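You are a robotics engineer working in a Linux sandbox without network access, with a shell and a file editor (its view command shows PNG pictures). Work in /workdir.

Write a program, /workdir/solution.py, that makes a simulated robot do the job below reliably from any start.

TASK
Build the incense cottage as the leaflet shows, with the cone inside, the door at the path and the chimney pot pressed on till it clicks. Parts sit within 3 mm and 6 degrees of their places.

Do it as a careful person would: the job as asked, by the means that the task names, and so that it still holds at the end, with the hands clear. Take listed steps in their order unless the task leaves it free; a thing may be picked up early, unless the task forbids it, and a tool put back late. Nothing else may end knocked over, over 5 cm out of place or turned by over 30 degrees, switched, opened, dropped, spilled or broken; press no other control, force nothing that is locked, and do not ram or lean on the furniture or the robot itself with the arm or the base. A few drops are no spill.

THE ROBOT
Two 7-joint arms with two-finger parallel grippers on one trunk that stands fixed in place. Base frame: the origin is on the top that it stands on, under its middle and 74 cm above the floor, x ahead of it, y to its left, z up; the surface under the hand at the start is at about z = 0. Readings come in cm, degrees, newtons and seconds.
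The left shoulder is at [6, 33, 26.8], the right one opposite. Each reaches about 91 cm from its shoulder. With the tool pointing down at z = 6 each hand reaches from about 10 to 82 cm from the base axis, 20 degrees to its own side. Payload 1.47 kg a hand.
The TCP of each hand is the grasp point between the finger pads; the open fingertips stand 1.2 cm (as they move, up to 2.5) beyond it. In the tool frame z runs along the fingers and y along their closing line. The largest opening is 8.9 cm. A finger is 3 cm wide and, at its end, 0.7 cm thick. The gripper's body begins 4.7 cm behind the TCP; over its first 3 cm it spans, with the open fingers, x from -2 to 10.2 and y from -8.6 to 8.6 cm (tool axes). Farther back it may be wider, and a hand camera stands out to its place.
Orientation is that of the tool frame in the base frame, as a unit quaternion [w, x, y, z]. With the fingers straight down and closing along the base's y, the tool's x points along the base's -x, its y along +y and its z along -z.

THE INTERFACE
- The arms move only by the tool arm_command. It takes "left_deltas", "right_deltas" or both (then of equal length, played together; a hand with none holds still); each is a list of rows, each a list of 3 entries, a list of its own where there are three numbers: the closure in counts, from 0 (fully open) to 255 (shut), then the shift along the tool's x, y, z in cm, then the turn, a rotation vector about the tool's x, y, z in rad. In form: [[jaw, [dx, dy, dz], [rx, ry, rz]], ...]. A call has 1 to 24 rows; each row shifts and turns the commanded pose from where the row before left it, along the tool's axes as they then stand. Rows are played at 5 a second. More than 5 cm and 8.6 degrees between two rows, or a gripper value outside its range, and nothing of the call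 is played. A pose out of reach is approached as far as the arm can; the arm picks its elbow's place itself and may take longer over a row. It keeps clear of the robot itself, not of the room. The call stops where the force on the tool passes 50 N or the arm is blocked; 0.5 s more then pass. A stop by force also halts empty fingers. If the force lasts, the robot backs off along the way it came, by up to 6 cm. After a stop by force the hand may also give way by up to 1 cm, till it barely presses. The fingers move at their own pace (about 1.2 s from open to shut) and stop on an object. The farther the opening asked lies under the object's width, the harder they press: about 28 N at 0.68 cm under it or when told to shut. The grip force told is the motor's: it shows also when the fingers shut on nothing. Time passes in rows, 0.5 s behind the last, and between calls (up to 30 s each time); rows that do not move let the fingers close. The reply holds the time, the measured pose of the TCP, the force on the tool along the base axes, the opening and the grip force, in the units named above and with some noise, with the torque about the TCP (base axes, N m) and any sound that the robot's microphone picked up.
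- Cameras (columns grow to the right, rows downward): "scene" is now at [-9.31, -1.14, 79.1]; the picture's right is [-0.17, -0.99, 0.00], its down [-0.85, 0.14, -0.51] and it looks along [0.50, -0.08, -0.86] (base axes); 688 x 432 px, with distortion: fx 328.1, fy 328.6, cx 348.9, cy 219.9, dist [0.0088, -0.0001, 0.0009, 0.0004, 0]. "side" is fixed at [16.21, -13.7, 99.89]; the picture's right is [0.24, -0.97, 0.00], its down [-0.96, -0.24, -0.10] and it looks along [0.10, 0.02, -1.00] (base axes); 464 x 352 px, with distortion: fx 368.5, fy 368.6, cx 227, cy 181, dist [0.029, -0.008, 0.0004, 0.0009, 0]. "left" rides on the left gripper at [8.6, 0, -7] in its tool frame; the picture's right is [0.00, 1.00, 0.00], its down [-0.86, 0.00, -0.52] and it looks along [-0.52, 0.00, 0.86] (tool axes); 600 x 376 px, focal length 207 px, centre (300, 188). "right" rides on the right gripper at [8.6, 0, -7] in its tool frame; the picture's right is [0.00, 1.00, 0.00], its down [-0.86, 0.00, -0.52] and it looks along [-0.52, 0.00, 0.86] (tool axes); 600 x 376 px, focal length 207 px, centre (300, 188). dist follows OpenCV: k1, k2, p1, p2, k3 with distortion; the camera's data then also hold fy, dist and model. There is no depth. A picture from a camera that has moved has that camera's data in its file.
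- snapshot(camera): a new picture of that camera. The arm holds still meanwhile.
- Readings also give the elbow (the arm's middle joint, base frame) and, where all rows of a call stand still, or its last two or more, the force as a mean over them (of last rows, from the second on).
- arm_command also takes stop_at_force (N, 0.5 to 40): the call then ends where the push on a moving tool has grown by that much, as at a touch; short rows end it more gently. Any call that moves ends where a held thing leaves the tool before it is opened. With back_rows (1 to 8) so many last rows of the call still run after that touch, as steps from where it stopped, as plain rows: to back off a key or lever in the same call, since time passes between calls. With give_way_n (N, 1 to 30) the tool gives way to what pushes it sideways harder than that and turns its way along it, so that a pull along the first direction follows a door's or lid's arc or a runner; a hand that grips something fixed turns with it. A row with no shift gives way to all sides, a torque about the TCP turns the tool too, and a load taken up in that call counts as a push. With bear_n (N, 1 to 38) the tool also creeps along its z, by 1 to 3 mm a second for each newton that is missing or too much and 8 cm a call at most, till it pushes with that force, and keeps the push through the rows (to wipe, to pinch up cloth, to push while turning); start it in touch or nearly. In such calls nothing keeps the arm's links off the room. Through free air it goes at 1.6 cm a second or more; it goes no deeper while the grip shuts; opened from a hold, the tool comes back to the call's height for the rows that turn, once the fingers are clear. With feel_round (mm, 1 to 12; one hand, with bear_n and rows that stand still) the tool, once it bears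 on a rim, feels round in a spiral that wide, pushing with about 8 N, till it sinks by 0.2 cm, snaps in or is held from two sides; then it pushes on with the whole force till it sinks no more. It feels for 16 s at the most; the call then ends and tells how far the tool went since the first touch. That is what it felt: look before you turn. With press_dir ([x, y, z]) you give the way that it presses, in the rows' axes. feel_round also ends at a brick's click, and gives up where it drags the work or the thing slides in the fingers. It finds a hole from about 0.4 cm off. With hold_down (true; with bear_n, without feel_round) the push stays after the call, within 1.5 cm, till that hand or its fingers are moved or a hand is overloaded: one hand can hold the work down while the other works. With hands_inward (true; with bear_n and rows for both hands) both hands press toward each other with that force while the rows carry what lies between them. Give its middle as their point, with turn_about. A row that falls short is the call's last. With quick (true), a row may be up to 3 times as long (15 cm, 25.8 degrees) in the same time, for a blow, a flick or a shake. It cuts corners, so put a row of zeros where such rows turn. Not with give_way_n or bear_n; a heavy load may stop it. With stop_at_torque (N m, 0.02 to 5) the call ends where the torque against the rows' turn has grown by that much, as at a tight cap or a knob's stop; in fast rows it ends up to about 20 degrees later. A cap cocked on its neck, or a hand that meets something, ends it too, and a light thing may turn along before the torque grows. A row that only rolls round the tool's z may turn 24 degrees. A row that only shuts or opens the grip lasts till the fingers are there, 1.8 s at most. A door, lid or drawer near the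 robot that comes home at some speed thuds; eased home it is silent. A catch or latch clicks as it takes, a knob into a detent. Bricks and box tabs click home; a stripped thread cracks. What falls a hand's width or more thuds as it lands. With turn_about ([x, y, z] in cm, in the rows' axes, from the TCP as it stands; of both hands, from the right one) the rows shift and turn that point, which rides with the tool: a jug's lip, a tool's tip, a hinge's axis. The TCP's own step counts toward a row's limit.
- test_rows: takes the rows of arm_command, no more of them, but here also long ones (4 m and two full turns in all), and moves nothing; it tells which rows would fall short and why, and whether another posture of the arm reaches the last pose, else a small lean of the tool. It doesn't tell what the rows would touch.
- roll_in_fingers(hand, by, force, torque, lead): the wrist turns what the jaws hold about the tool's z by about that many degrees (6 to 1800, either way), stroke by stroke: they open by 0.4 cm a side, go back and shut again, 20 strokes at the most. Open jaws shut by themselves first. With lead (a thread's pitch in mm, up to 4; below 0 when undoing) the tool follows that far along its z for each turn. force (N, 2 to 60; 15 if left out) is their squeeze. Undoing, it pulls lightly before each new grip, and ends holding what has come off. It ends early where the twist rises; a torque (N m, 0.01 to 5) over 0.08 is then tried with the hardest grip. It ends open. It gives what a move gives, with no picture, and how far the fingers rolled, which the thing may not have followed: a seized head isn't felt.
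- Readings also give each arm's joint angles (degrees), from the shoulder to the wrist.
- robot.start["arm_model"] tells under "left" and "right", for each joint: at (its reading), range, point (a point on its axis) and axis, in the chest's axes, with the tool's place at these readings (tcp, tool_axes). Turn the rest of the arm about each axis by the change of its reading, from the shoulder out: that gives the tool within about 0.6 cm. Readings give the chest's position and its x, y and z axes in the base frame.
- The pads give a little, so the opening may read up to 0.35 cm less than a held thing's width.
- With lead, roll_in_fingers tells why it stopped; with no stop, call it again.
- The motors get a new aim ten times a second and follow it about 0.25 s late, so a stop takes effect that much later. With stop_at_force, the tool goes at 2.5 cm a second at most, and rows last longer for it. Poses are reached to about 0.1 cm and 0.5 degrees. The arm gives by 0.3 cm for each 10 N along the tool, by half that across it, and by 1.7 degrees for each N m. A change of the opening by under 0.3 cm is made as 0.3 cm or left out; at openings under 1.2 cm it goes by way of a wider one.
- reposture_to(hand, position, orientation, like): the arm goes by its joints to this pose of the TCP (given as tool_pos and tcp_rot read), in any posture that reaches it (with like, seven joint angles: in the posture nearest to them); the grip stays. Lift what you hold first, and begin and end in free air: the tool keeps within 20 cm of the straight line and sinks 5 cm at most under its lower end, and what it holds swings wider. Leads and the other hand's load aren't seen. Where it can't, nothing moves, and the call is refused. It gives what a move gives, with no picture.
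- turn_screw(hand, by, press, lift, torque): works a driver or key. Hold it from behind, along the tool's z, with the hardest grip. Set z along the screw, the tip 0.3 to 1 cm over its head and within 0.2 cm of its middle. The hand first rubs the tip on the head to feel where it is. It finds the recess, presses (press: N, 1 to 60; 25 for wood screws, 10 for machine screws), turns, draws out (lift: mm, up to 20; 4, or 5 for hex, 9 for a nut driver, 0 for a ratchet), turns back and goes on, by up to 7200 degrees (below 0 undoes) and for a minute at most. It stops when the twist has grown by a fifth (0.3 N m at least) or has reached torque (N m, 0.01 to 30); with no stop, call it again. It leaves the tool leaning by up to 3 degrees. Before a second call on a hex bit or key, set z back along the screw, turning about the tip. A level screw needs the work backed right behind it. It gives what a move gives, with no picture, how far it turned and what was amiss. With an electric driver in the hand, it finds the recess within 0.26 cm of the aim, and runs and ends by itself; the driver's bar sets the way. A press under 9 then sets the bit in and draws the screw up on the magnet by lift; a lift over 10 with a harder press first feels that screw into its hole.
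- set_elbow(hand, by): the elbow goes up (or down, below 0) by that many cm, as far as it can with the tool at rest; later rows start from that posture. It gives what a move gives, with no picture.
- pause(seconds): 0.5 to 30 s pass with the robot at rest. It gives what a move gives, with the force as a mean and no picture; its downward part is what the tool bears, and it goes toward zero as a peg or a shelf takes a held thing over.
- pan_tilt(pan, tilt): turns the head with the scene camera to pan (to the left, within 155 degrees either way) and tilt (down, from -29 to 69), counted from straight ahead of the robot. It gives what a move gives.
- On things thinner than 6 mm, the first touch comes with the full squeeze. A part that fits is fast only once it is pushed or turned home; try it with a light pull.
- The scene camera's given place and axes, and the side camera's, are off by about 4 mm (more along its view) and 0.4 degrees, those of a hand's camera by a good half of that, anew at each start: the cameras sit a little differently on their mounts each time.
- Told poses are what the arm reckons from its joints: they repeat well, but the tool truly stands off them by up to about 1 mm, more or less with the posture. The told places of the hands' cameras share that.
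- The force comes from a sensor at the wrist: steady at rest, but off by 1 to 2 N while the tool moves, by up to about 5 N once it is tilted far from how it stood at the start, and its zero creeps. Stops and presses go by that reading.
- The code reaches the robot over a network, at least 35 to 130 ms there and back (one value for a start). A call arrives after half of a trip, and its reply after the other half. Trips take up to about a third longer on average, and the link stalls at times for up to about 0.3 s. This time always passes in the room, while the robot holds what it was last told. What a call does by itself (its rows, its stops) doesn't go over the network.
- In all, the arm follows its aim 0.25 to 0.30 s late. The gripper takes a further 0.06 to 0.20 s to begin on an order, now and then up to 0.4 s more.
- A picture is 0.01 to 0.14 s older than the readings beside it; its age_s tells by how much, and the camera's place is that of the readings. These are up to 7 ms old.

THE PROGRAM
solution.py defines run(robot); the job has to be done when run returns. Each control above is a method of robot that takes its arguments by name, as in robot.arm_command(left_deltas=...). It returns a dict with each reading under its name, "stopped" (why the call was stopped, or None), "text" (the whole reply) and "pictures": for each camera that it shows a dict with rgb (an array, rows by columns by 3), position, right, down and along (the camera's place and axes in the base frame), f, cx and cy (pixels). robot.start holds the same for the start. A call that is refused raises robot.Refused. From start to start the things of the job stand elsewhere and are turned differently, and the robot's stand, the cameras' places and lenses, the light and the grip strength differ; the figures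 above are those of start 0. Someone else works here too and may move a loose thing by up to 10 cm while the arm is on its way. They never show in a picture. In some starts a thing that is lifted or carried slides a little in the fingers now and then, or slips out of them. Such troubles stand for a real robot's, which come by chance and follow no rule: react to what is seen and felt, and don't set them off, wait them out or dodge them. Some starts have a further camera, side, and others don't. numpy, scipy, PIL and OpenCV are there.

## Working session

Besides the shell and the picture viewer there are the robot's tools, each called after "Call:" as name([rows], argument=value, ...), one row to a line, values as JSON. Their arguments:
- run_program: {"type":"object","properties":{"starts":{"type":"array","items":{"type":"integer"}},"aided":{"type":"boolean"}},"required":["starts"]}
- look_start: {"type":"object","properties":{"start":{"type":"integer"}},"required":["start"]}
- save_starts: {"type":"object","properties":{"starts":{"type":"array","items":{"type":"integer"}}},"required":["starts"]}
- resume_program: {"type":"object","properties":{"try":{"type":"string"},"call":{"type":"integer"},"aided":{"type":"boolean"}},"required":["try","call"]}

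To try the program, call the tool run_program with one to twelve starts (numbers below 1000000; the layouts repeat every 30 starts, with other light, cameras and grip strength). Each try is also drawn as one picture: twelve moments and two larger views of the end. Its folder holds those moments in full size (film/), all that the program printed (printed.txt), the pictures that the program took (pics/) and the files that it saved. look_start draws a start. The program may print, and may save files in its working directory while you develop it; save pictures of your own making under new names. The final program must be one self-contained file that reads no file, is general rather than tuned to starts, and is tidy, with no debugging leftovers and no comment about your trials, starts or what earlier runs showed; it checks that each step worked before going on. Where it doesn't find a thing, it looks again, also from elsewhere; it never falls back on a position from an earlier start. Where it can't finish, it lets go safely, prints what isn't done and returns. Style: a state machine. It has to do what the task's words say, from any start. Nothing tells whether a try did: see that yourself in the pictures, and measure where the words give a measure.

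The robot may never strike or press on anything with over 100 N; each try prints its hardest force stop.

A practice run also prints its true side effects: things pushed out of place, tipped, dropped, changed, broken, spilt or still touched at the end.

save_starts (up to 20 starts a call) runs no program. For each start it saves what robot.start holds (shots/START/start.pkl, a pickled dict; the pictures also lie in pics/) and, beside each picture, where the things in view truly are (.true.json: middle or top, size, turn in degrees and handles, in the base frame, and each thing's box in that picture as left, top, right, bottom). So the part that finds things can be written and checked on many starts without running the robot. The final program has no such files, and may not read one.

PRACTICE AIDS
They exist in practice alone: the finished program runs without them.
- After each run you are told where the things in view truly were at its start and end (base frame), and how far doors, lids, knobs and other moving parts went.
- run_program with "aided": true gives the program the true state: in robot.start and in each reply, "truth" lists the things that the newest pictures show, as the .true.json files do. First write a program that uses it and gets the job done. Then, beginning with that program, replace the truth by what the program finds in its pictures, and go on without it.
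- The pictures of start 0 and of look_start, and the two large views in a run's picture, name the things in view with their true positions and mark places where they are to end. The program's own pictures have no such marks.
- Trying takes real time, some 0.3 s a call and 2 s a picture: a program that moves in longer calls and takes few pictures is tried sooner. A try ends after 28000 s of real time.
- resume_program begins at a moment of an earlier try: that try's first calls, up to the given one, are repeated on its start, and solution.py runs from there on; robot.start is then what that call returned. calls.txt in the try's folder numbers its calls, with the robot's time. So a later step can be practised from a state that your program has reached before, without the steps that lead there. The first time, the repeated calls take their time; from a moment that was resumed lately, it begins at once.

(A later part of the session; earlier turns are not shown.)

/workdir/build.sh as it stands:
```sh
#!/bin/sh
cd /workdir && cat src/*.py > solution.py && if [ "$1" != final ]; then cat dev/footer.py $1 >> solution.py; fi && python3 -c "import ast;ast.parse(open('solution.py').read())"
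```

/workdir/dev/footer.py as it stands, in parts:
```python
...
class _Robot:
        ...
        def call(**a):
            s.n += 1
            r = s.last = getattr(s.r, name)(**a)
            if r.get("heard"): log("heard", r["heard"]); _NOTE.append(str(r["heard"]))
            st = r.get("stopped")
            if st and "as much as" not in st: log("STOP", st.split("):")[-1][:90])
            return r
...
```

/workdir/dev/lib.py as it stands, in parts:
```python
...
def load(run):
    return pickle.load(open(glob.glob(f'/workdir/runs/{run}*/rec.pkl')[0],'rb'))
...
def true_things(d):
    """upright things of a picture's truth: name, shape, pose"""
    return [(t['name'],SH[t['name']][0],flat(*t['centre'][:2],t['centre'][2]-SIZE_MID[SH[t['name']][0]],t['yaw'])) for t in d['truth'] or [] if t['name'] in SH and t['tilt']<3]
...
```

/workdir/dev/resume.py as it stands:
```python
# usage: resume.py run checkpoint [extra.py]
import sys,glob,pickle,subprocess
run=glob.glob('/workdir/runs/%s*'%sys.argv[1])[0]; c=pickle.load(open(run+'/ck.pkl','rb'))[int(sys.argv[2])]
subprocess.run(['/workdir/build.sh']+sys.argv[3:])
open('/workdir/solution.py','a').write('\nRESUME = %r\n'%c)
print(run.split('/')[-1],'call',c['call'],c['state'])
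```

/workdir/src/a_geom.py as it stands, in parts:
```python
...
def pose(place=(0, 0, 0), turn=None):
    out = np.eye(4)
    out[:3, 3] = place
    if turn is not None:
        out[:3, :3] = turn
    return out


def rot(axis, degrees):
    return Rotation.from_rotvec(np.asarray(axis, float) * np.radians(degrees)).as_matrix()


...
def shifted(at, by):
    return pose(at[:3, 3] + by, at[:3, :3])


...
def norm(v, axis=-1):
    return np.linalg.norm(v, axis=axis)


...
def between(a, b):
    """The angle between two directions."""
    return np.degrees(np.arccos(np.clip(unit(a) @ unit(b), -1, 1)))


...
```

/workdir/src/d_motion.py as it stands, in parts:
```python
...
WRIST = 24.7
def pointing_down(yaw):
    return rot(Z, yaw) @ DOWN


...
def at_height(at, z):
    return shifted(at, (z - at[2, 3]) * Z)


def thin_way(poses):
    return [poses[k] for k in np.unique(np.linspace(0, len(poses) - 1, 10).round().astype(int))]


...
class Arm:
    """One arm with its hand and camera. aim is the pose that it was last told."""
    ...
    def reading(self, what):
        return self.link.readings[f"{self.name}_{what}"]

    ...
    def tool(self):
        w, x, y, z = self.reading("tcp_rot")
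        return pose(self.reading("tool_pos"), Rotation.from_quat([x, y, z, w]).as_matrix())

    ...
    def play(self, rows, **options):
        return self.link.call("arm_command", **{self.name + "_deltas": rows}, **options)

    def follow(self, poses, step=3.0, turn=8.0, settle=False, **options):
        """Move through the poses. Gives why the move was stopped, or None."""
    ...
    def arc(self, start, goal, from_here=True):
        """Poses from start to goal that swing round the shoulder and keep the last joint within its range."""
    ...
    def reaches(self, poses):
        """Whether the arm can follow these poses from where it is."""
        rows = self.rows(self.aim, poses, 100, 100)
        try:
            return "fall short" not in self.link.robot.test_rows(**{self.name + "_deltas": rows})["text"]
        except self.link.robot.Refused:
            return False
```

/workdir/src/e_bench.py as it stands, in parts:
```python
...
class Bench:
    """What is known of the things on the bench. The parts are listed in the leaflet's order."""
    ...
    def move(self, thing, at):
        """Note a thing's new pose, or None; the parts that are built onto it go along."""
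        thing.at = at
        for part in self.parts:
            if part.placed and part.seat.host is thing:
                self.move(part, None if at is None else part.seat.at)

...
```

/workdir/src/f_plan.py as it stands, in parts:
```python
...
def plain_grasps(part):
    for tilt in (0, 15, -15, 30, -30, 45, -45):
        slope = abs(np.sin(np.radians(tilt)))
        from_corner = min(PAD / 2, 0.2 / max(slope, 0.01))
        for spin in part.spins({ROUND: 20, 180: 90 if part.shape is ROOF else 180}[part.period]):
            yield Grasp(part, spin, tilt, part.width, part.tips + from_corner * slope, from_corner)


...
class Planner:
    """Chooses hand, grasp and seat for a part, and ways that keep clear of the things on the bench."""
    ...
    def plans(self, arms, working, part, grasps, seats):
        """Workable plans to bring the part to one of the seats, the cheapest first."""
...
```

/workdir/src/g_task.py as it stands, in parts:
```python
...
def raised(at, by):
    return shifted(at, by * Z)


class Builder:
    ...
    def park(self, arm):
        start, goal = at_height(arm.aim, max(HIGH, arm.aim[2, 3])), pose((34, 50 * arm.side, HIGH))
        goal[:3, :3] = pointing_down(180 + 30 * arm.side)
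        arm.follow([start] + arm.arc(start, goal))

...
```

View /workdir/runs/017_start16/film.png

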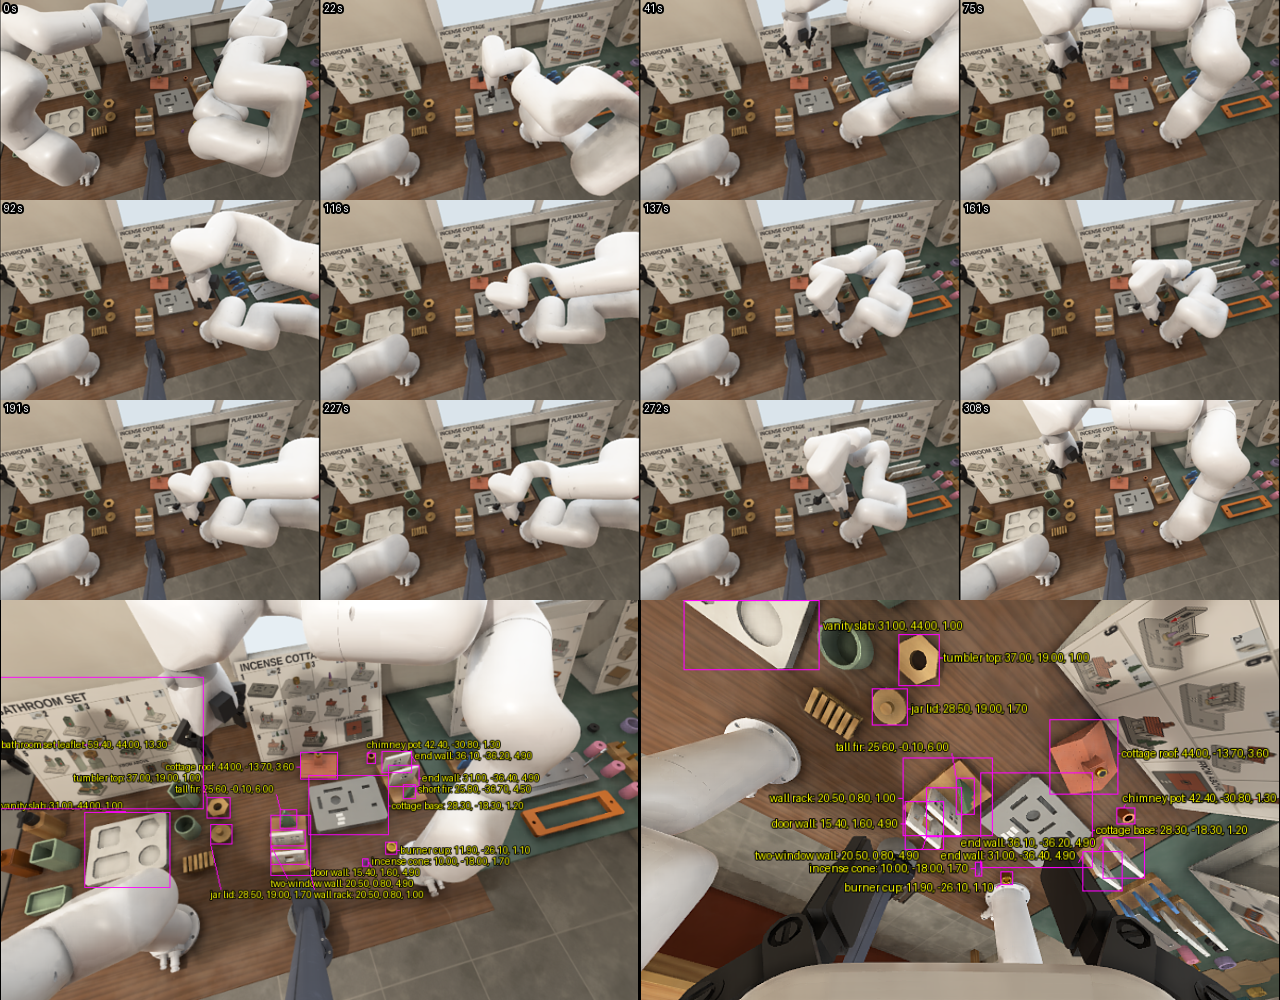

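```bash
cd /workdir && cat > dev/t18.py <<'E'
# offline planning on true layouts
exec(open('/workdir/dev/lib.py').read())
class L: pass
def setup(s):
    st=pickle.load(open(f'/workdir/shots/{s}/start.pkl','rb')); l=L(); l.readings=st
    arms=[Arm(l,'right'),Arm(l,'left')]; b=Bench(); th={}
    for f in glob.glob(f'/workdir/shots/{s}/pics/*.true.json'):
        for t in json.load(open(f))['things']: th[(t['name'],tuple(t['centre']))]=t
    for n,sh,at in true_things(dict(truth=[dict(t,tilt=0) for t in th.values()])):
        for t in b.things:
            if t.shape is sh and t.at is None: t.at=at; break
    ww=b.parts[2]; sf=b.parts[8]
    if ww.at is not None: b.racks[0].at=shifted(ww.at,-2*Z)
    if sf.at is not None: b.racks[1].at=sf.at@pose([0,5.2,-2])
    b.leaflet_foot=[t['centre'][0]-6.5 for t in th.values() if t['name']=='cottage leaflet'][:1]; b.leaflet_foot=b.leaflet_foot[0] if b.leaflet_foot else None
    return arms,b
if __name__=='__main__':
  for s in eval(sys.argv[1]):
    arms,b=setup(s); P=Planner(b)
    for part in b.parts[:int(sys.argv[2])]:
        if part.at is None or b.base.at is None or part.seat.host.at is None: print(s,part.name,'unseen'); continue
        r=norm(part.at[:2,3]-(6,-33)); out=''
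        for arm in arms:
            pl=P.plans([arm],arm,part,plain_grasps(part),[part.seat])
            if pl:
                p=pl[0]; t=part.at@p.grasp.tool
                out+=' | %s %.1f tilt %.0f stretch %.0f'%(arm.name,p.cost,between(t[:3,2],-Z),norm(t[:3,3]-WRIST*t[:3,2]-arm.shoulder))
            else: out+=' | %s none'%arm.name
            if pl and pl[0].cost<2 and arm is arms[0]: out=''; break
        if out: print(s,part.name,part.at[:2,3].round(0),'r %.0f'%r,out)
        part.placed=True; b.move(part,part.seat.at)
E
time python3 dev/t18.py "range(30)" 10 | grep -v unseen
```

```text
0 two-window wall [45. 10.] r 58  | right 8.7 tilt 0 stretch 58 | left 8.7 tilt 0 stretch 46
0 door wall [40. 11.] r 56  | right 2.8 tilt 0 stretch 56 | left 2.8 tilt 0 stretch 41
1 two-window wall [27.  8.] r 46  | right 9.0 tilt 0 stretch 46 | left 8.9 tilt 15 stretch 37
1 door wall [22.  9.] r 45  | right 2.8 tilt 0 stretch 45 | left 2.8 tilt 0 stretch 29
2 burner cup [ 22. -38.] r 17  | right 6.1 tilt 15 stretch 22 | left 4.6 tilt 15 stretch 66
2 incense cone [ 21. -20.] r 20  | right 2.7 tilt 15 stretch 27 | left 0.4 tilt 0 stretch 55
2 two-window wall [30.  4.] r 44  | right 8.8 tilt 0 stretch 44 | left 8.8 tilt 0 stretch 38
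2 door wall [25.  2.] r 40  | right 2.8 tilt 0 stretch 41 | left 2.8 tilt 0 stretch 36
3 incense cone [11. -9.] r 24  | right 3.1 tilt 15 stretch 27 | left 2.4 tilt 15 stretch 49
3 two-window wall [23. 11.] r 47  | right 8.9 tilt 0 stretch 48 | left 8.9 tilt 0 stretch 29
3 door wall [18. 11.] r 46  | right 2.8 tilt 0 stretch 46 | left 3.3 tilt 0 stretch 26
3 short fir [ 28. -34.] r 22  | right 2.9 tilt 0 stretch 22 | left 3.3 tilt 0 stretch 70
4 burner cup [ 20. -23.] r 17  | right 3.5 tilt 15 stretch 23 | left 0.0 tilt 0 stretch 58
4 two-window wall [42.  7.] r 54  | right 8.6 tilt 0 stretch 54 | left 8.6 tilt 0 stretch 45
4 door wall [37.  8.] r 51  | right 2.8 tilt 0 stretch 52 | left 2.8 tilt 0 stretch 40
5 two-window wall [32. 11.] r 51  | right 8.7 tilt 15 stretch 48 | left 8.8 tilt 0 stretch 35
5 door wall [27.  9.] r 47  | right 2.8 tilt 0 stretch 47 | left 2.8 tilt 0 stretch 33
5 short fir [ 28. -32.] r 22  | right 2.5 tilt 0 stretch 23 | left 2.0 tilt 0 stretch 69
6 burner cup [  8. -20.] r 13  | right 7.2 tilt 30 stretch 25 | left 0.3 tilt 0 stretch 53
6 incense cone [14. -4.] r 30  | right 2.5 tilt 15 stretch 35 | left 2.4 tilt 15 stretch 36
6 two-window wall [32. 10.] r 51  | right 8.7 tilt 0 stretch 51 | left 8.7 tilt 0 stretch 35
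6 door wall [28. 13.] r 51  | right 2.8 tilt 0 stretch 52 | left 2.8 tilt 0 stretch 30
6 short fir [ 26. -34.] r 20  | right 4.8 tilt 0 stretch 21 | left 2.7 tilt 0 stretch 70
7 burner cup [ 18. -29.] r 13  | right 8.6 tilt 15 stretch 19 | left 1.0 tilt 0 stretch 64
7 incense cone [ 19. -16.] r 21  | right 2.6 tilt 15 stretch 27 | left 0.4 tilt 0 stretch 51
7 two-window wall [38.  9.] r 53  | right 8.8 tilt 0 stretch 53 | left 8.8 tilt 0 stretch 41
7 door wall [33.  7.] r 48  | right 2.8 tilt 0 stretch 49 | left 2.8 tilt 0 stretch 38
8 incense cone [ 14. -13.] r 21  | right 2.4 tilt 15 stretch 28 | left 0.4 tilt 0 stretch 47
8 two-window wall [28.  9.] r 48  | right 8.8 tilt 0 stretch 48 | left 8.5 tilt 15 stretch 30
8 door wall [23. 11.] r 47  | right 2.8 tilt 0 stretch 47 | left 2.8 tilt 0 stretch 29
8 short fir [ 27. -34.] r 21  | right 3.6 tilt 0 stretch 21 | left 3.6 tilt 0 stretch 71
9 incense cone [ 15. -26.] r 12  | right 9.8 tilt 30 stretch 24 | left 2.5 tilt 0 stretch 59
9 two-window wall [32. 12.] r 52  | right 8.7 tilt 0 stretch 52 | left 8.7 tilt 0 stretch 34
9 outer end wall [ 28. -32.] r 22  | right 3.6 tilt 0 stretch 23 | left 3.2 tilt 0 stretch 69
9 door wall [27. 12.] r 50  | right 2.8 tilt 0 stretch 50 | left 2.8 tilt 0 stretch 30
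9 short fir [ 22. -33.] r 16  | right 9.6 tilt 0 stretch 17 | left 1.5 tilt 0 stretch 68
10 burner cup [ 18. -35.] r 12  | right 9.0 tilt 30 stretch 22 | left 2.2 tilt 15 stretch 65
10 incense cone [ 12. -15.] r 19  | right 3.1 tilt 15 stretch 25 | left 0.4 tilt 0 stretch 48
10 two-window wall [34.  1.] r 44  | right 8.8 tilt 0 stretch 45 | left 8.8 tilt 0 stretch 43
10 door wall [29.  2.] r 42  | right 2.9 tilt 0 stretch 43 | left 2.8 tilt 0 stretch 39
10 short fir [ 33. -42.] r 29  | right 2.5 tilt 0 stretch 29 | left 13.0 tilt 15 stretch 74
11 two-window wall [37. 12.] r 55  | right 8.8 tilt 0 stretch 55 | left 8.8 tilt 0 stretch 38
11 outer end wall [ 28. -33.] r 22  | right 3.4 tilt 0 stretch 23 | left 3.7 tilt 0 stretch 69
11 door wall [32. 12.] r 52  | right 2.8 tilt 0 stretch 53 | left 2.8 tilt 0 stretch 34
11 short fir [ 23. -33.] r 17  | right 9.1 tilt 0 stretch 18 | left 1.4 tilt 0 stretch 68
12 incense cone [ 15. -12.] r 23  | right 2.5 tilt 15 stretch 29 | left 0.4 tilt 0 stretch 46
12 two-window wall [35. 10.] r 52  | right 8.9 tilt 0 stretch 52 | left 8.8 tilt 15 stretch 33
12 outer end wall [ 27. -34.] r 21  | right 4.2 tilt 0 stretch 22 | left 4.7 tilt 0 stretch 70
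12 door wall [30.  9.] r 48  | right 2.8 tilt 0 stretch 49 | left 2.8 tilt 0 stretch 34
12 short fir [ 22. -34.] r 16  | right 10.6 tilt 0 stretch 17 | left 2.1 tilt 0 stretch 69
13 two-window wall [36.  8.] r 50  | right 8.8 tilt 0 stretch 51 | left 8.8 tilt 0 stretch 40
13 outer end wall [ 30. -31.] r 24  | right 2.1 tilt 0 stretch 25 | left 2.8 tilt 0 stretch 68
13 door wall [30.  7.] r 47  | right 2.8 tilt 0 stretch 47 | left 2.8 tilt 0 stretch 36
13 short fir [ 25. -30.] r 19  | right 4.0 tilt 15 stretch 23 | left 0.2 tilt 0 stretch 66
14 incense cone [ 22. -28.] r 16  | right 7.8 tilt 15 stretch 22 | left 1.0 tilt 0 stretch 63
14 two-window wall [37. 10.] r 53  | right 8.8 tilt 0 stretch 53 | left 8.7 tilt 15 stretch 38
14 door wall [32. 12.] r 52  | right 2.8 tilt 0 stretch 52 | left 2.8 tilt 0 stretch 34
14 short fir [ 28. -32.] r 22  | right 2.1 tilt 0 stretch 23 | left 2.2 tilt 0 stretch 69
15 two-window wall [35. 10.] r 52  | right 8.8 tilt 0 stretch 52 | left 8.8 tilt 0 stretch 37
15 door wall [30. 11.] r 50  | right 2.8 tilt 0 stretch 50 | left 2.8 tilt 0 stretch 33
16 burner cup [ 12. -26.] r 9  | right 12.9 tilt 30 stretch 22 | left 9.7 tilt 30 stretch 50
16 incense cone [ 10. -18.] r 16  | right 5.7 tilt 15 stretch 22 | left 0.4 tilt 0 stretch 51
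16 two-window wall [20.  1.] r 37  | right 8.8 tilt 0 stretch 37 | left 8.8 tilt 0 stretch 36
16 door wall [15.  2.] r 36  | right 3.3 tilt 0 stretch 36 | left 3.3 tilt 0 stretch 33
16 short fir [ 26. -38.] r 20  | right 7.8 tilt 0 stretch 21 | left 6.0 tilt 15 stretch 67
17 incense cone [ 22. -27.] r 17  | right 4.4 tilt 15 stretch 23 | left 0.4 tilt 0 stretch 62
17 two-window wall [40. 11.] r 56  | right 8.8 tilt 15 stretch 50 | left 8.8 tilt 15 stretch 42
17 door wall [36. 14.] r 55  | right 2.8 tilt 0 stretch 55 | left 2.8 tilt 0 stretch 36
18 burner cup [28. 17.] r 55  | right 2.1 tilt 15 stretch 49 | left 1.1 tilt 0 stretch 27
18 incense cone [ 14. -17.] r 18  | right 3.6 tilt 15 stretch 24 | left 0.4 tilt 0 stretch 50
18 two-window wall [35.  6.] r 48  | right 8.9 tilt 0 stretch 49 | left 8.9 tilt 0 stretch 40
18 door wall [30.  6.] r 46  | right 2.8 tilt 0 stretch 46 | left 2.8 tilt 0 stretch 37
18 short fir [ 28. -33.] r 22  | right 2.2 tilt 0 stretch 23 | left 2.9 tilt 0 stretch 70
19 burner cup [ 13. -25.] r 10  | right 9.1 tilt 30 stretch 23 | left 3.8 tilt 15 stretch 55
19 incense cone [ 15. -13.] r 22  | right 2.5 tilt 15 stretch 28 | left 0.4 tilt 0 stretch 47
19 two-window wall [32.  9.] r 49  | right 8.6 tilt 0 stretch 50 | left 8.6 tilt 0 stretch 36
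19 door wall [27. 10.] r 47  | right 2.8 tilt 0 stretch 48 | left 2.8 tilt 0 stretch 32
20 burner cup [  8. -43.] r 10  | right 10.6 tilt 30 stretch 23 | left 24.5 tilt 15 stretch 78
20 incense cone [ 19. -28.] r 14  | right 7.4 tilt 15 stretch 20 | left 0.4 tilt 0 stretch 63
20 two-window wall [36. -4.] r 42  | right 8.7 tilt 0 stretch 42 | left 8.7 tilt 0 stretch 48
20 door wall [30. -3.] r 38  | right 3.0 tilt 0 stretch 39 | left 2.8 tilt 0 stretch 44
21 incense cone [ 23. -21.] r 21  | right 2.5 tilt 15 stretch 28 | left 0.4 tilt 0 stretch 56
21 two-window wall [44.  4.] r 53  | right 8.7 tilt 0 stretch 53 | left 8.7 tilt 0 stretch 48
21 door wall [38.  4.] r 49  | right 2.8 tilt 0 stretch 50 | left 2.8 tilt 0 stretch 44
21 short fir [ 27. -38.] r 21  | right 3.0 tilt 0 stretch 22 | left 6.6 tilt 15 stretch 68
22 incense cone [14. -3.] r 31  | right 2.6 tilt 15 stretch 36 | left 2.4 tilt 15 stretch 35
22 two-window wall [38. 11.] r 55  | right 8.7 tilt 0 stretch 55 | left 8.7 tilt 0 stretch 40
22 door wall [34. 10.] r 51  | right 2.8 tilt 0 stretch 51 | left 2.8 tilt 0 stretch 37
22 short fir [ 26. -32.] r 20  | right 5.0 tilt 0 stretch 20 | left 1.3 tilt 0 stretch 68
23 incense cone [ 15. -18.] r 17  | right 4.2 tilt 15 stretch 24 | left 0.4 tilt 0 stretch 52
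23 two-window wall [33. 10.] r 51  | right 8.6 tilt 0 stretch 51 | left 8.6 tilt 0 stretch 36
23 outer end wall [ 28. -32.] r 22  | right 3.5 tilt 0 stretch 23 | left 3.5 tilt 0 stretch 69
23 door wall [28. 12.] r 50  | right 2.8 tilt 0 stretch 50 | left 2.8 tilt 0 stretch 31
23 short fir [ 23. -33.] r 17  | right 9.1 tilt 0 stretch 18 | left 1.5 tilt 0 stretch 68
24 incense cone [ 21. -19.] r 20  | right 2.8 tilt 15 stretch 26 | left 0.4 tilt 0 stretch 54
24 two-window wall [34. -1.] r 42  | right 8.8 tilt 15 stretch 37 | left 8.8 tilt 15 stretch 48
24 door wall [30.  1.] r 41  | right 2.8 tilt 0 stretch 42 | left 2.8 tilt 0 stretch 40
25 incense cone [ 20. -25.] r 16  | right 7.5 tilt 15 stretch 23 | left 2.7 tilt 0 stretch 60
25 two-window wall [34.  6.] r 48  | right 8.8 tilt 0 stretch 48 | left 8.7 tilt 15 stretch 44
25 outer end wall [ 30. -34.] r 24  | right 2.1 tilt 0 stretch 25 | left 4.9 tilt 15 stretch 65
25 door wall [29.  6.] r 45  | right 2.8 tilt 0 stretch 46 | left 2.8 tilt 0 stretch 36
25 short fir [ 25. -34.] r 19  | right 6.6 tilt 0 stretch 19 | left 2.5 tilt 0 stretch 69
26 two-window wall [44. 10.] r 57  | right 8.8 tilt 0 stretch 57 | left 8.8 tilt 15 stretch 44
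26 outer end wall [ 29. -30.] r 24  | right 2.3 tilt 0 stretch 24 | left 1.9 tilt 0 stretch 67
26 door wall [39. 12.] r 56  | right 2.8 tilt 0 stretch 57 | left 2.8 tilt 0 stretch 39
26 short fir [ 24. -30.] r 18  | right 6.1 tilt 15 stretch 21 | left 0.2 tilt 0 stretch 66
27 incense cone [ 13. -22.] r 13  | right 8.0 tilt 30 stretch 26 | left 0.4 tilt 0 stretch 55
27 two-window wall [27.  9.] r 47  | right 8.7 tilt 0 stretch 48 | left 8.7 tilt 0 stretch 33
27 outer end wall [ 24. -31.] r 18  | right 7.2 tilt 0 stretch 19 | left 1.8 tilt 0 stretch 67
27 door wall [23.  7.] r 43  | right 2.8 tilt 0 stretch 43 | left 2.8 tilt 0 stretch 32
27 short fir [ 19. -31.] r 13  | right 11.9 tilt 30 stretch 20 | left 0.1 tilt 0 stretch 65
28 incense cone [ 19. -26.] r 14  | right 6.9 tilt 15 stretch 21 | left 0.4 tilt 0 stretch 61
28 two-window wall [35. 10.] r 52  | right 8.7 tilt 0 stretch 52 | left 8.7 tilt 0 stretch 38
28 door wall [30. 10.] r 49  | right 2.8 tilt 0 stretch 50 | left 2.8 tilt 0 stretch 34
28 chimney pot [ 49. -36.] r 43  | right 2.1 tilt 0 stretch 43 | left 9.7 tilt 30 stretch 69
29 incense cone [ 20. -24.] r 16  | right 4.9 tilt 15 stretch 23 | left 0.4 tilt 0 stretch 58
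29 two-window wall [37. 10.] r 53  | right 8.8 tilt 15 stretch 49 | left 8.9 tilt 0 stretch 39
29 door wall [32. 10.] r 50  | right 2.8 tilt 0 stretch 50 | left 2.8 tilt 0 stretch 35
29 short fir [ 28. -30.] r 22  | right 2.5 tilt 0 stretch 22 | left 0.6 tilt 0 stretch 67
real	1m25.274s
user	1m23.264s
sys	0m0.209s
```

```bash
cd /workdir && python3 - <<'E'
import pickle,numpy as np
st=pickle.load(open('shots/16/start.pkl','rb'))
m=st['arm_model']['right']
for k,v in m.items():
    if k=='joints':
        for j in v: print(j)
    else: print(k,v)
E
cat > dev/x_dbg.py <<'E'

def HOOK(b, state):
    arm=b.arm; part=b.part
    def info(r): print(r.get("stopped"), arm.tool[:3,3], arm.reading("joint angles"), arm.reading("elbow"), r["text"][:420].replace("\n"," "))
    print(arm.tool[:3,3], arm.reading("joint angles"), arm.reading("elbow"))
    pick=part.at@b.grasp.tool
    rows=arm.rows(arm.aim,[pick],1,5)
    print(b.link.robot.test_rows(right_deltas=rows)["text"][:900])
    info(arm.play(rows))
    info(b.link.call("set_elbow",hand="right",by=15))
    arm.aim=arm.tool; rows=arm.rows(arm.aim,[pick],1,5)
    print(b.link.robot.test_rows(right_deltas=rows)["text"][:900])
    info(arm.play(rows))
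    return None
E
python3 dev/resume.py 017_start16 7 dev/x_dbg.py
```

```text
at [-51.04, -53.51, 20.08, 151.72, 16.2, 80.4, 138.41]
range [[-175.0, 175.0], [-116.0, 118.0], [-175.0, 175.0], [-3.0, 181.0], [-175.0, 175.0], [-95.0, 178.0], [-175.0, 175.0]]
point [[6.0, -33.0, 0.0], [6.0, -33.0, 0.0], [-8.81, -14.68, 17.43], [-5.56, -15.83, 21.39], [22.08, -37.43, 23.04], [22.08, -37.43, 23.04], [27.76, -42.48, 13.35]]
axis [[0.0, 0.0, 1.0], [0.7776, 0.6287, 0.0], [-0.5055, 0.6251, 0.5948], [0.602, 0.7493, -0.276], [0.738, -0.6541, -0.1661], [0.6632, 0.7485, -0.0009], [-0.0001, -0.0011, -1.0]]
slides [False, False, False, False, False, False, False]
tcp [27.76, -42.5, -1.63]
tool_axes [[-1.0, -0.0008, 0.0001], [-0.0008, 1.0, -0.0011], [-0.0001, -0.0011, -1.0]]
017_start16 call 39 take
```

Call:
resume_program(try="017_start16", call=39, aided=true)

```text
start 16: the program ran to its end; ended at 87 s after 6 calls; force stops 0; side effects: none; picture: runs/018_start16/film.png
truly, at the start (base frame, cm): cottage base middle [28.3, -18.3, 1.2], turned -93.0 degrees; door wall middle [15.4, 1.6, 4.9], turned -99.0 degrees; two-window wall middle [20.5, 0.8, 4.9], turned -99.0 degrees; end wall middle [31.0, -37.5, 4.9], turned -87.0 degrees; end wall middle [36.2, -37.2, 4.9], turned -87.0 degrees; tall fir middle [25.6, -0.1, 6.0], turned -99.0 degrees; short fir middle [25.8, -37.7, 4.5], turned -87.0 degrees; burner cup middle [11.9, -26.1, 1.1], turned -162.0 degrees; incense cone middle [10.0, -18.0, 1.7], turned -136.0 degrees; cottage roof middle [44.0, -13.7, 3.6], turned -106.0 degrees; chimney pot middle [42.4, -30.8, 1.3], turned 23.0 degrees; cottage leaflet middle [59.9, -17.0, 13.3], turned -90.0 degrees; panel rack middle [31.0, -37.5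, 1.0], turned -87.0 degrees; mould divider middle [26.2, -58.5, 4.7], turned -90.0 degrees; mould divider middle [30.8, -58.5, 4.7], turned -90.0 degrees; mould divider middle [21.6, -58.5, 4.7], turned -90.0 degrees
truly, at the end (base frame, cm): cottage base middle [28.3, -18.3, 1.2], turned -93.0 degrees; door wall middle [15.4, 1.6, 4.9], turned -99.0 degrees; two-window wall middle [20.5, 0.8, 4.9], turned -99.0 degrees; end wall middle [31.0, -37.5, 4.9], turned -87.0 degrees; end wall middle [36.2, -37.2, 4.9], turned -87.0 degrees; tall fir middle [25.6, -0.1, 6.0], turned -99.0 degrees; short fir middle [25.8, -37.7, 4.5], turned -87.0 degrees; burner cup middle [11.9, -26.1, 1.1], turned -162.0 degrees; incense cone middle [10.0, -18.0, 1.7], turned -136.0 degrees; cottage roof middle [44.0, -13.7, 3.6], turned -106.0 degrees; chimney pot middle [42.4, -30.8, 1.3], turned 23.0 degrees; panel rack middle [31.0, -37.5, 1.0], turned -87.0 degrees; wall rack middle [20.5, 0.8, 1.0], turned -99.0 degrees; vanity slab middle [31.0, 44.0, 1.0], turned -90.0 degrees; mould divider middle [21.6, -58.5, 4.7], turned -90.0 degrees; bathroom set leaflet middle [59.4, 44.0, 13.3], turned -90.0 degrees
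[ 12.18 -25.93  10.98] [40.7, -44.2, 11.4, 172.4, 5.3, 81.4, -7.1] [-7.4, -43.11, 51.4]
right hand would fall short: row 1, 2, 3, 4, 5, 6, 7, 8 (row 1: the arm would meet the robot's body; short by 0.7 cm and 0.0 degrees; no clear posture reaches the last pose from here; it does with the tool turned by [3.0, -14.0, 5.0] degrees about the base axes)
None [ 12.28 -25.95  10.79] [40.5, -43.7, 11.3, 172.5, 5.2, 80.7, -7.2] [-7.21, -42.91, 51.6] time_s: 85.3 left_tool_pos: [34.0, 49.99, 32.98] left_tcp_rot: [0.001, 0.966, 0.26, -0.001] left_ft_force: [-0.7, -0.1, -0.1] left_wrist_torque: [0.01, -0.11, 0.01] left_opening: 8.87 left_grip_force: 0.1 left_joint angles: [-9.2, -30.9, -16.6, 127.4, -8.4, 82.7, 7.6] left_elbow: [-4.81, 32.81, 54.51] right_tool_pos: [12.28, -25.95, 10.79] right_tcp_rot: [0.114, 0.869, 0.421, -0.232] right_ft_force: [-0.2, -0.5, -0.1
None [ 12.28 -25.95  10.8 ] [40.5, -43.7, 11.3, 172.6, 5.2, 80.7, -7.2] [-7.3, -43.0, 51.5] time_s: 86.2 left_tool_pos: [34.0, 49.99, 32.98] left_tcp_rot: [0.001, 0.966, 0.26, -0.001] left_ft_force: [-0.7, -0.1, -0.1] left_wrist_torque: [0.01, -0.09, 0.01] left_opening: 8.87 left_grip_force: 0.0 left_joint angles: [-9.2, -30.9, -16.6, 127.4, -8.4, 82.7, 7.6] left_elbow: [-4.81, 32.81, 54.51] right_tool_pos: [12.28, -25.95, 10.8] right_tcp_rot: [0.114, 0.869, 0.421, -0.232] right_ft_force: [0.1, -0.2, -0.2] 
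right hand would fall short: row 1, 2, 3, 4, 5, 6, 7 (row 1: the arm would meet the robot's body; short by 1.0 cm and 0.0 degrees; no clear posture reaches the last pose from here)
None [ 12.28 -25.95  10.8 ] [40.5, -43.7, 11.3, 172.5, 5.2, 80.7, -7.2] [-7.19, -43.02, 51.52] time_s: 87.0 left_tool_pos: [34.01, 49.99, 32.98] left_tcp_rot: [0.001, 0.966, 0.26, -0.001] left_ft_force: [-0.5, -0.1, 0.1] left_wrist_torque: [0.01, -0.08, 0.01] left_opening: 8.87 left_grip_force: 0.0 left_joint angles: [-9.2, -30.9, -16.6, 127.4, -8.4, 82.7, 7.6] left_elbow: [-4.81, 32.81, 54.51] right_tool_pos: [12.28, -25.95, 10.8] right_tcp_rot: [0.114, 0.869, 0.421, -0.232] right_ft_force: [0.1, -0.5, -0.2] 
 | cpu 1 real 2
```

```bash
cd /workdir && cat > dev/x_dbg.py <<'E'

def HOOK(b, state):
    arm=b.arm
    for a in b.arms: a.follow([at_height(a.aim, 33)])
    b.park(b.arms[1])
    arm.follow(arm.arc(arm.aim,pose((40,-33,30),pointing_down(180))))
    for z in (2.5,7):
      for roll in (180,100):
        out=[]
        for tilt in (0,15,30,45):
            s=""
            for r in (8,10,12,14,16,18,20):
                t=pose((6+r,-33,z),rot(Y,tilt)@pointing_down(roll))
                over=raised(t,10)
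                ok=arm.reaches(thin_way(arm.arc(arm.aim,over))+[raised(t,k) for k in (8,6,4,2,0)])
                s+="+" if ok else "."
                if ok: s+=str(r); break
            out.append((tilt,s))
        print(z,roll,out)
    return None
E
./build.sh dev/x_dbg.py
```

```text
(no output)
```

Call:
run_program(starts=[20], aided=true)

```text
start 20: the program ran to its end; ended at 21 s after 66 calls; force stops 0; side effects: none; picture: runs/019_start20/film.png
truly, at the start (base frame, cm): cottage base middle [31.7, -26.0, 1.2], turned -90.0 degrees; door wall middle [30.3, -3.2, 4.9], turned -97.0 degrees; two-window wall middle [35.5, -3.8, 4.9], turned -97.0 degrees; end wall middle [34.1, -48.2, 4.9], turned -85.0 degrees; end wall middle [39.3, -47.7, 4.9], turned -85.0 degrees; tall fir middle [40.6, -4.5, 6.0], turned -97.0 degrees; short fir middle [29.0, -48.7, 4.5], turned -85.0 degrees; burner cup middle [8.3, -42.7, 1.1], turned -81.0 degrees; incense cone middle [19.3, -28.5, 1.7], turned -128.0 degrees; cottage roof middle [45.5, -23.0, 3.6], turned -90.0 degrees; chimney pot middle [43.4, -34.6, 1.3], turned 12.0 degrees; mould divider middle [21.6, -68.5, 4.7], turned -90.0 degrees; mould divider middle [26.2, -68.5, 4.7], turned -90.0 degrees; mould divider middle [30.8, -68.5, 4.7], turned -90.0 degrees; divider rack middle [28.5, -68.5, 1.0], turned -90.0 degrees; mould divider middle [35.4, -68.5, 4.7], turned -90.0 degrees
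truly, at the end (base frame, cm): cottage base middle [31.7, -26.0, 1.2], turned -90.0 degrees; door wall middle [30.3, -3.2, 4.9], turned -97.0 degrees; two-window wall middle [35.5, -3.8, 4.9], turned -97.0 degrees; end wall middle [34.1, -48.2, 4.9], turned -85.0 degrees; end wall middle [39.3, -47.7, 4.9], turned -85.0 degrees; tall fir middle [40.6, -4.5, 6.0], turned -97.0 degrees; short fir middle [29.0, -48.7, 4.5], turned -85.0 degrees; burner cup middle [8.3, -42.7, 1.1], turned -81.0 degrees; incense cone middle [19.3, -28.5, 1.7], turned -128.0 degrees; cottage roof middle [45.5, -23.0, 3.6], turned -90.0 degrees; chimney pot middle [43.4, -34.6, 1.3], turned 12.0 degrees; cottage leaflet middle [60.1, -27.7, 13.3], turned -89.0 degrees; panel rack middle [34.1, -48.2, 1.0], turned -85.0 degrees; vanity slab middle [31.0, 34.0, 1.0], turned -90.0 degrees; bathroom set leaflet middle [59.4, 34.0, 13.3], turned -90.0 degrees; wall rack middle [35.5, -3.8, 1.0], turned -97.0 degrees
2.5 180 [(0, '.....+18'), (15, '..+12'), (30, '.+10'), (45, '.+10')]
2.5 100 [(0, '.....+18'), (15, '....+16'), (30, '...+14'), (45, '...+14')]
7 180 [(0, '....+16'), (15, '..+12'), (30, '.+10'), (45, '.+10')]
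7 100 [(0, '....+16'), (15, '....+16'), (30, '...+14'), (45, '..+12')]
 | cpu 1 real 23
```

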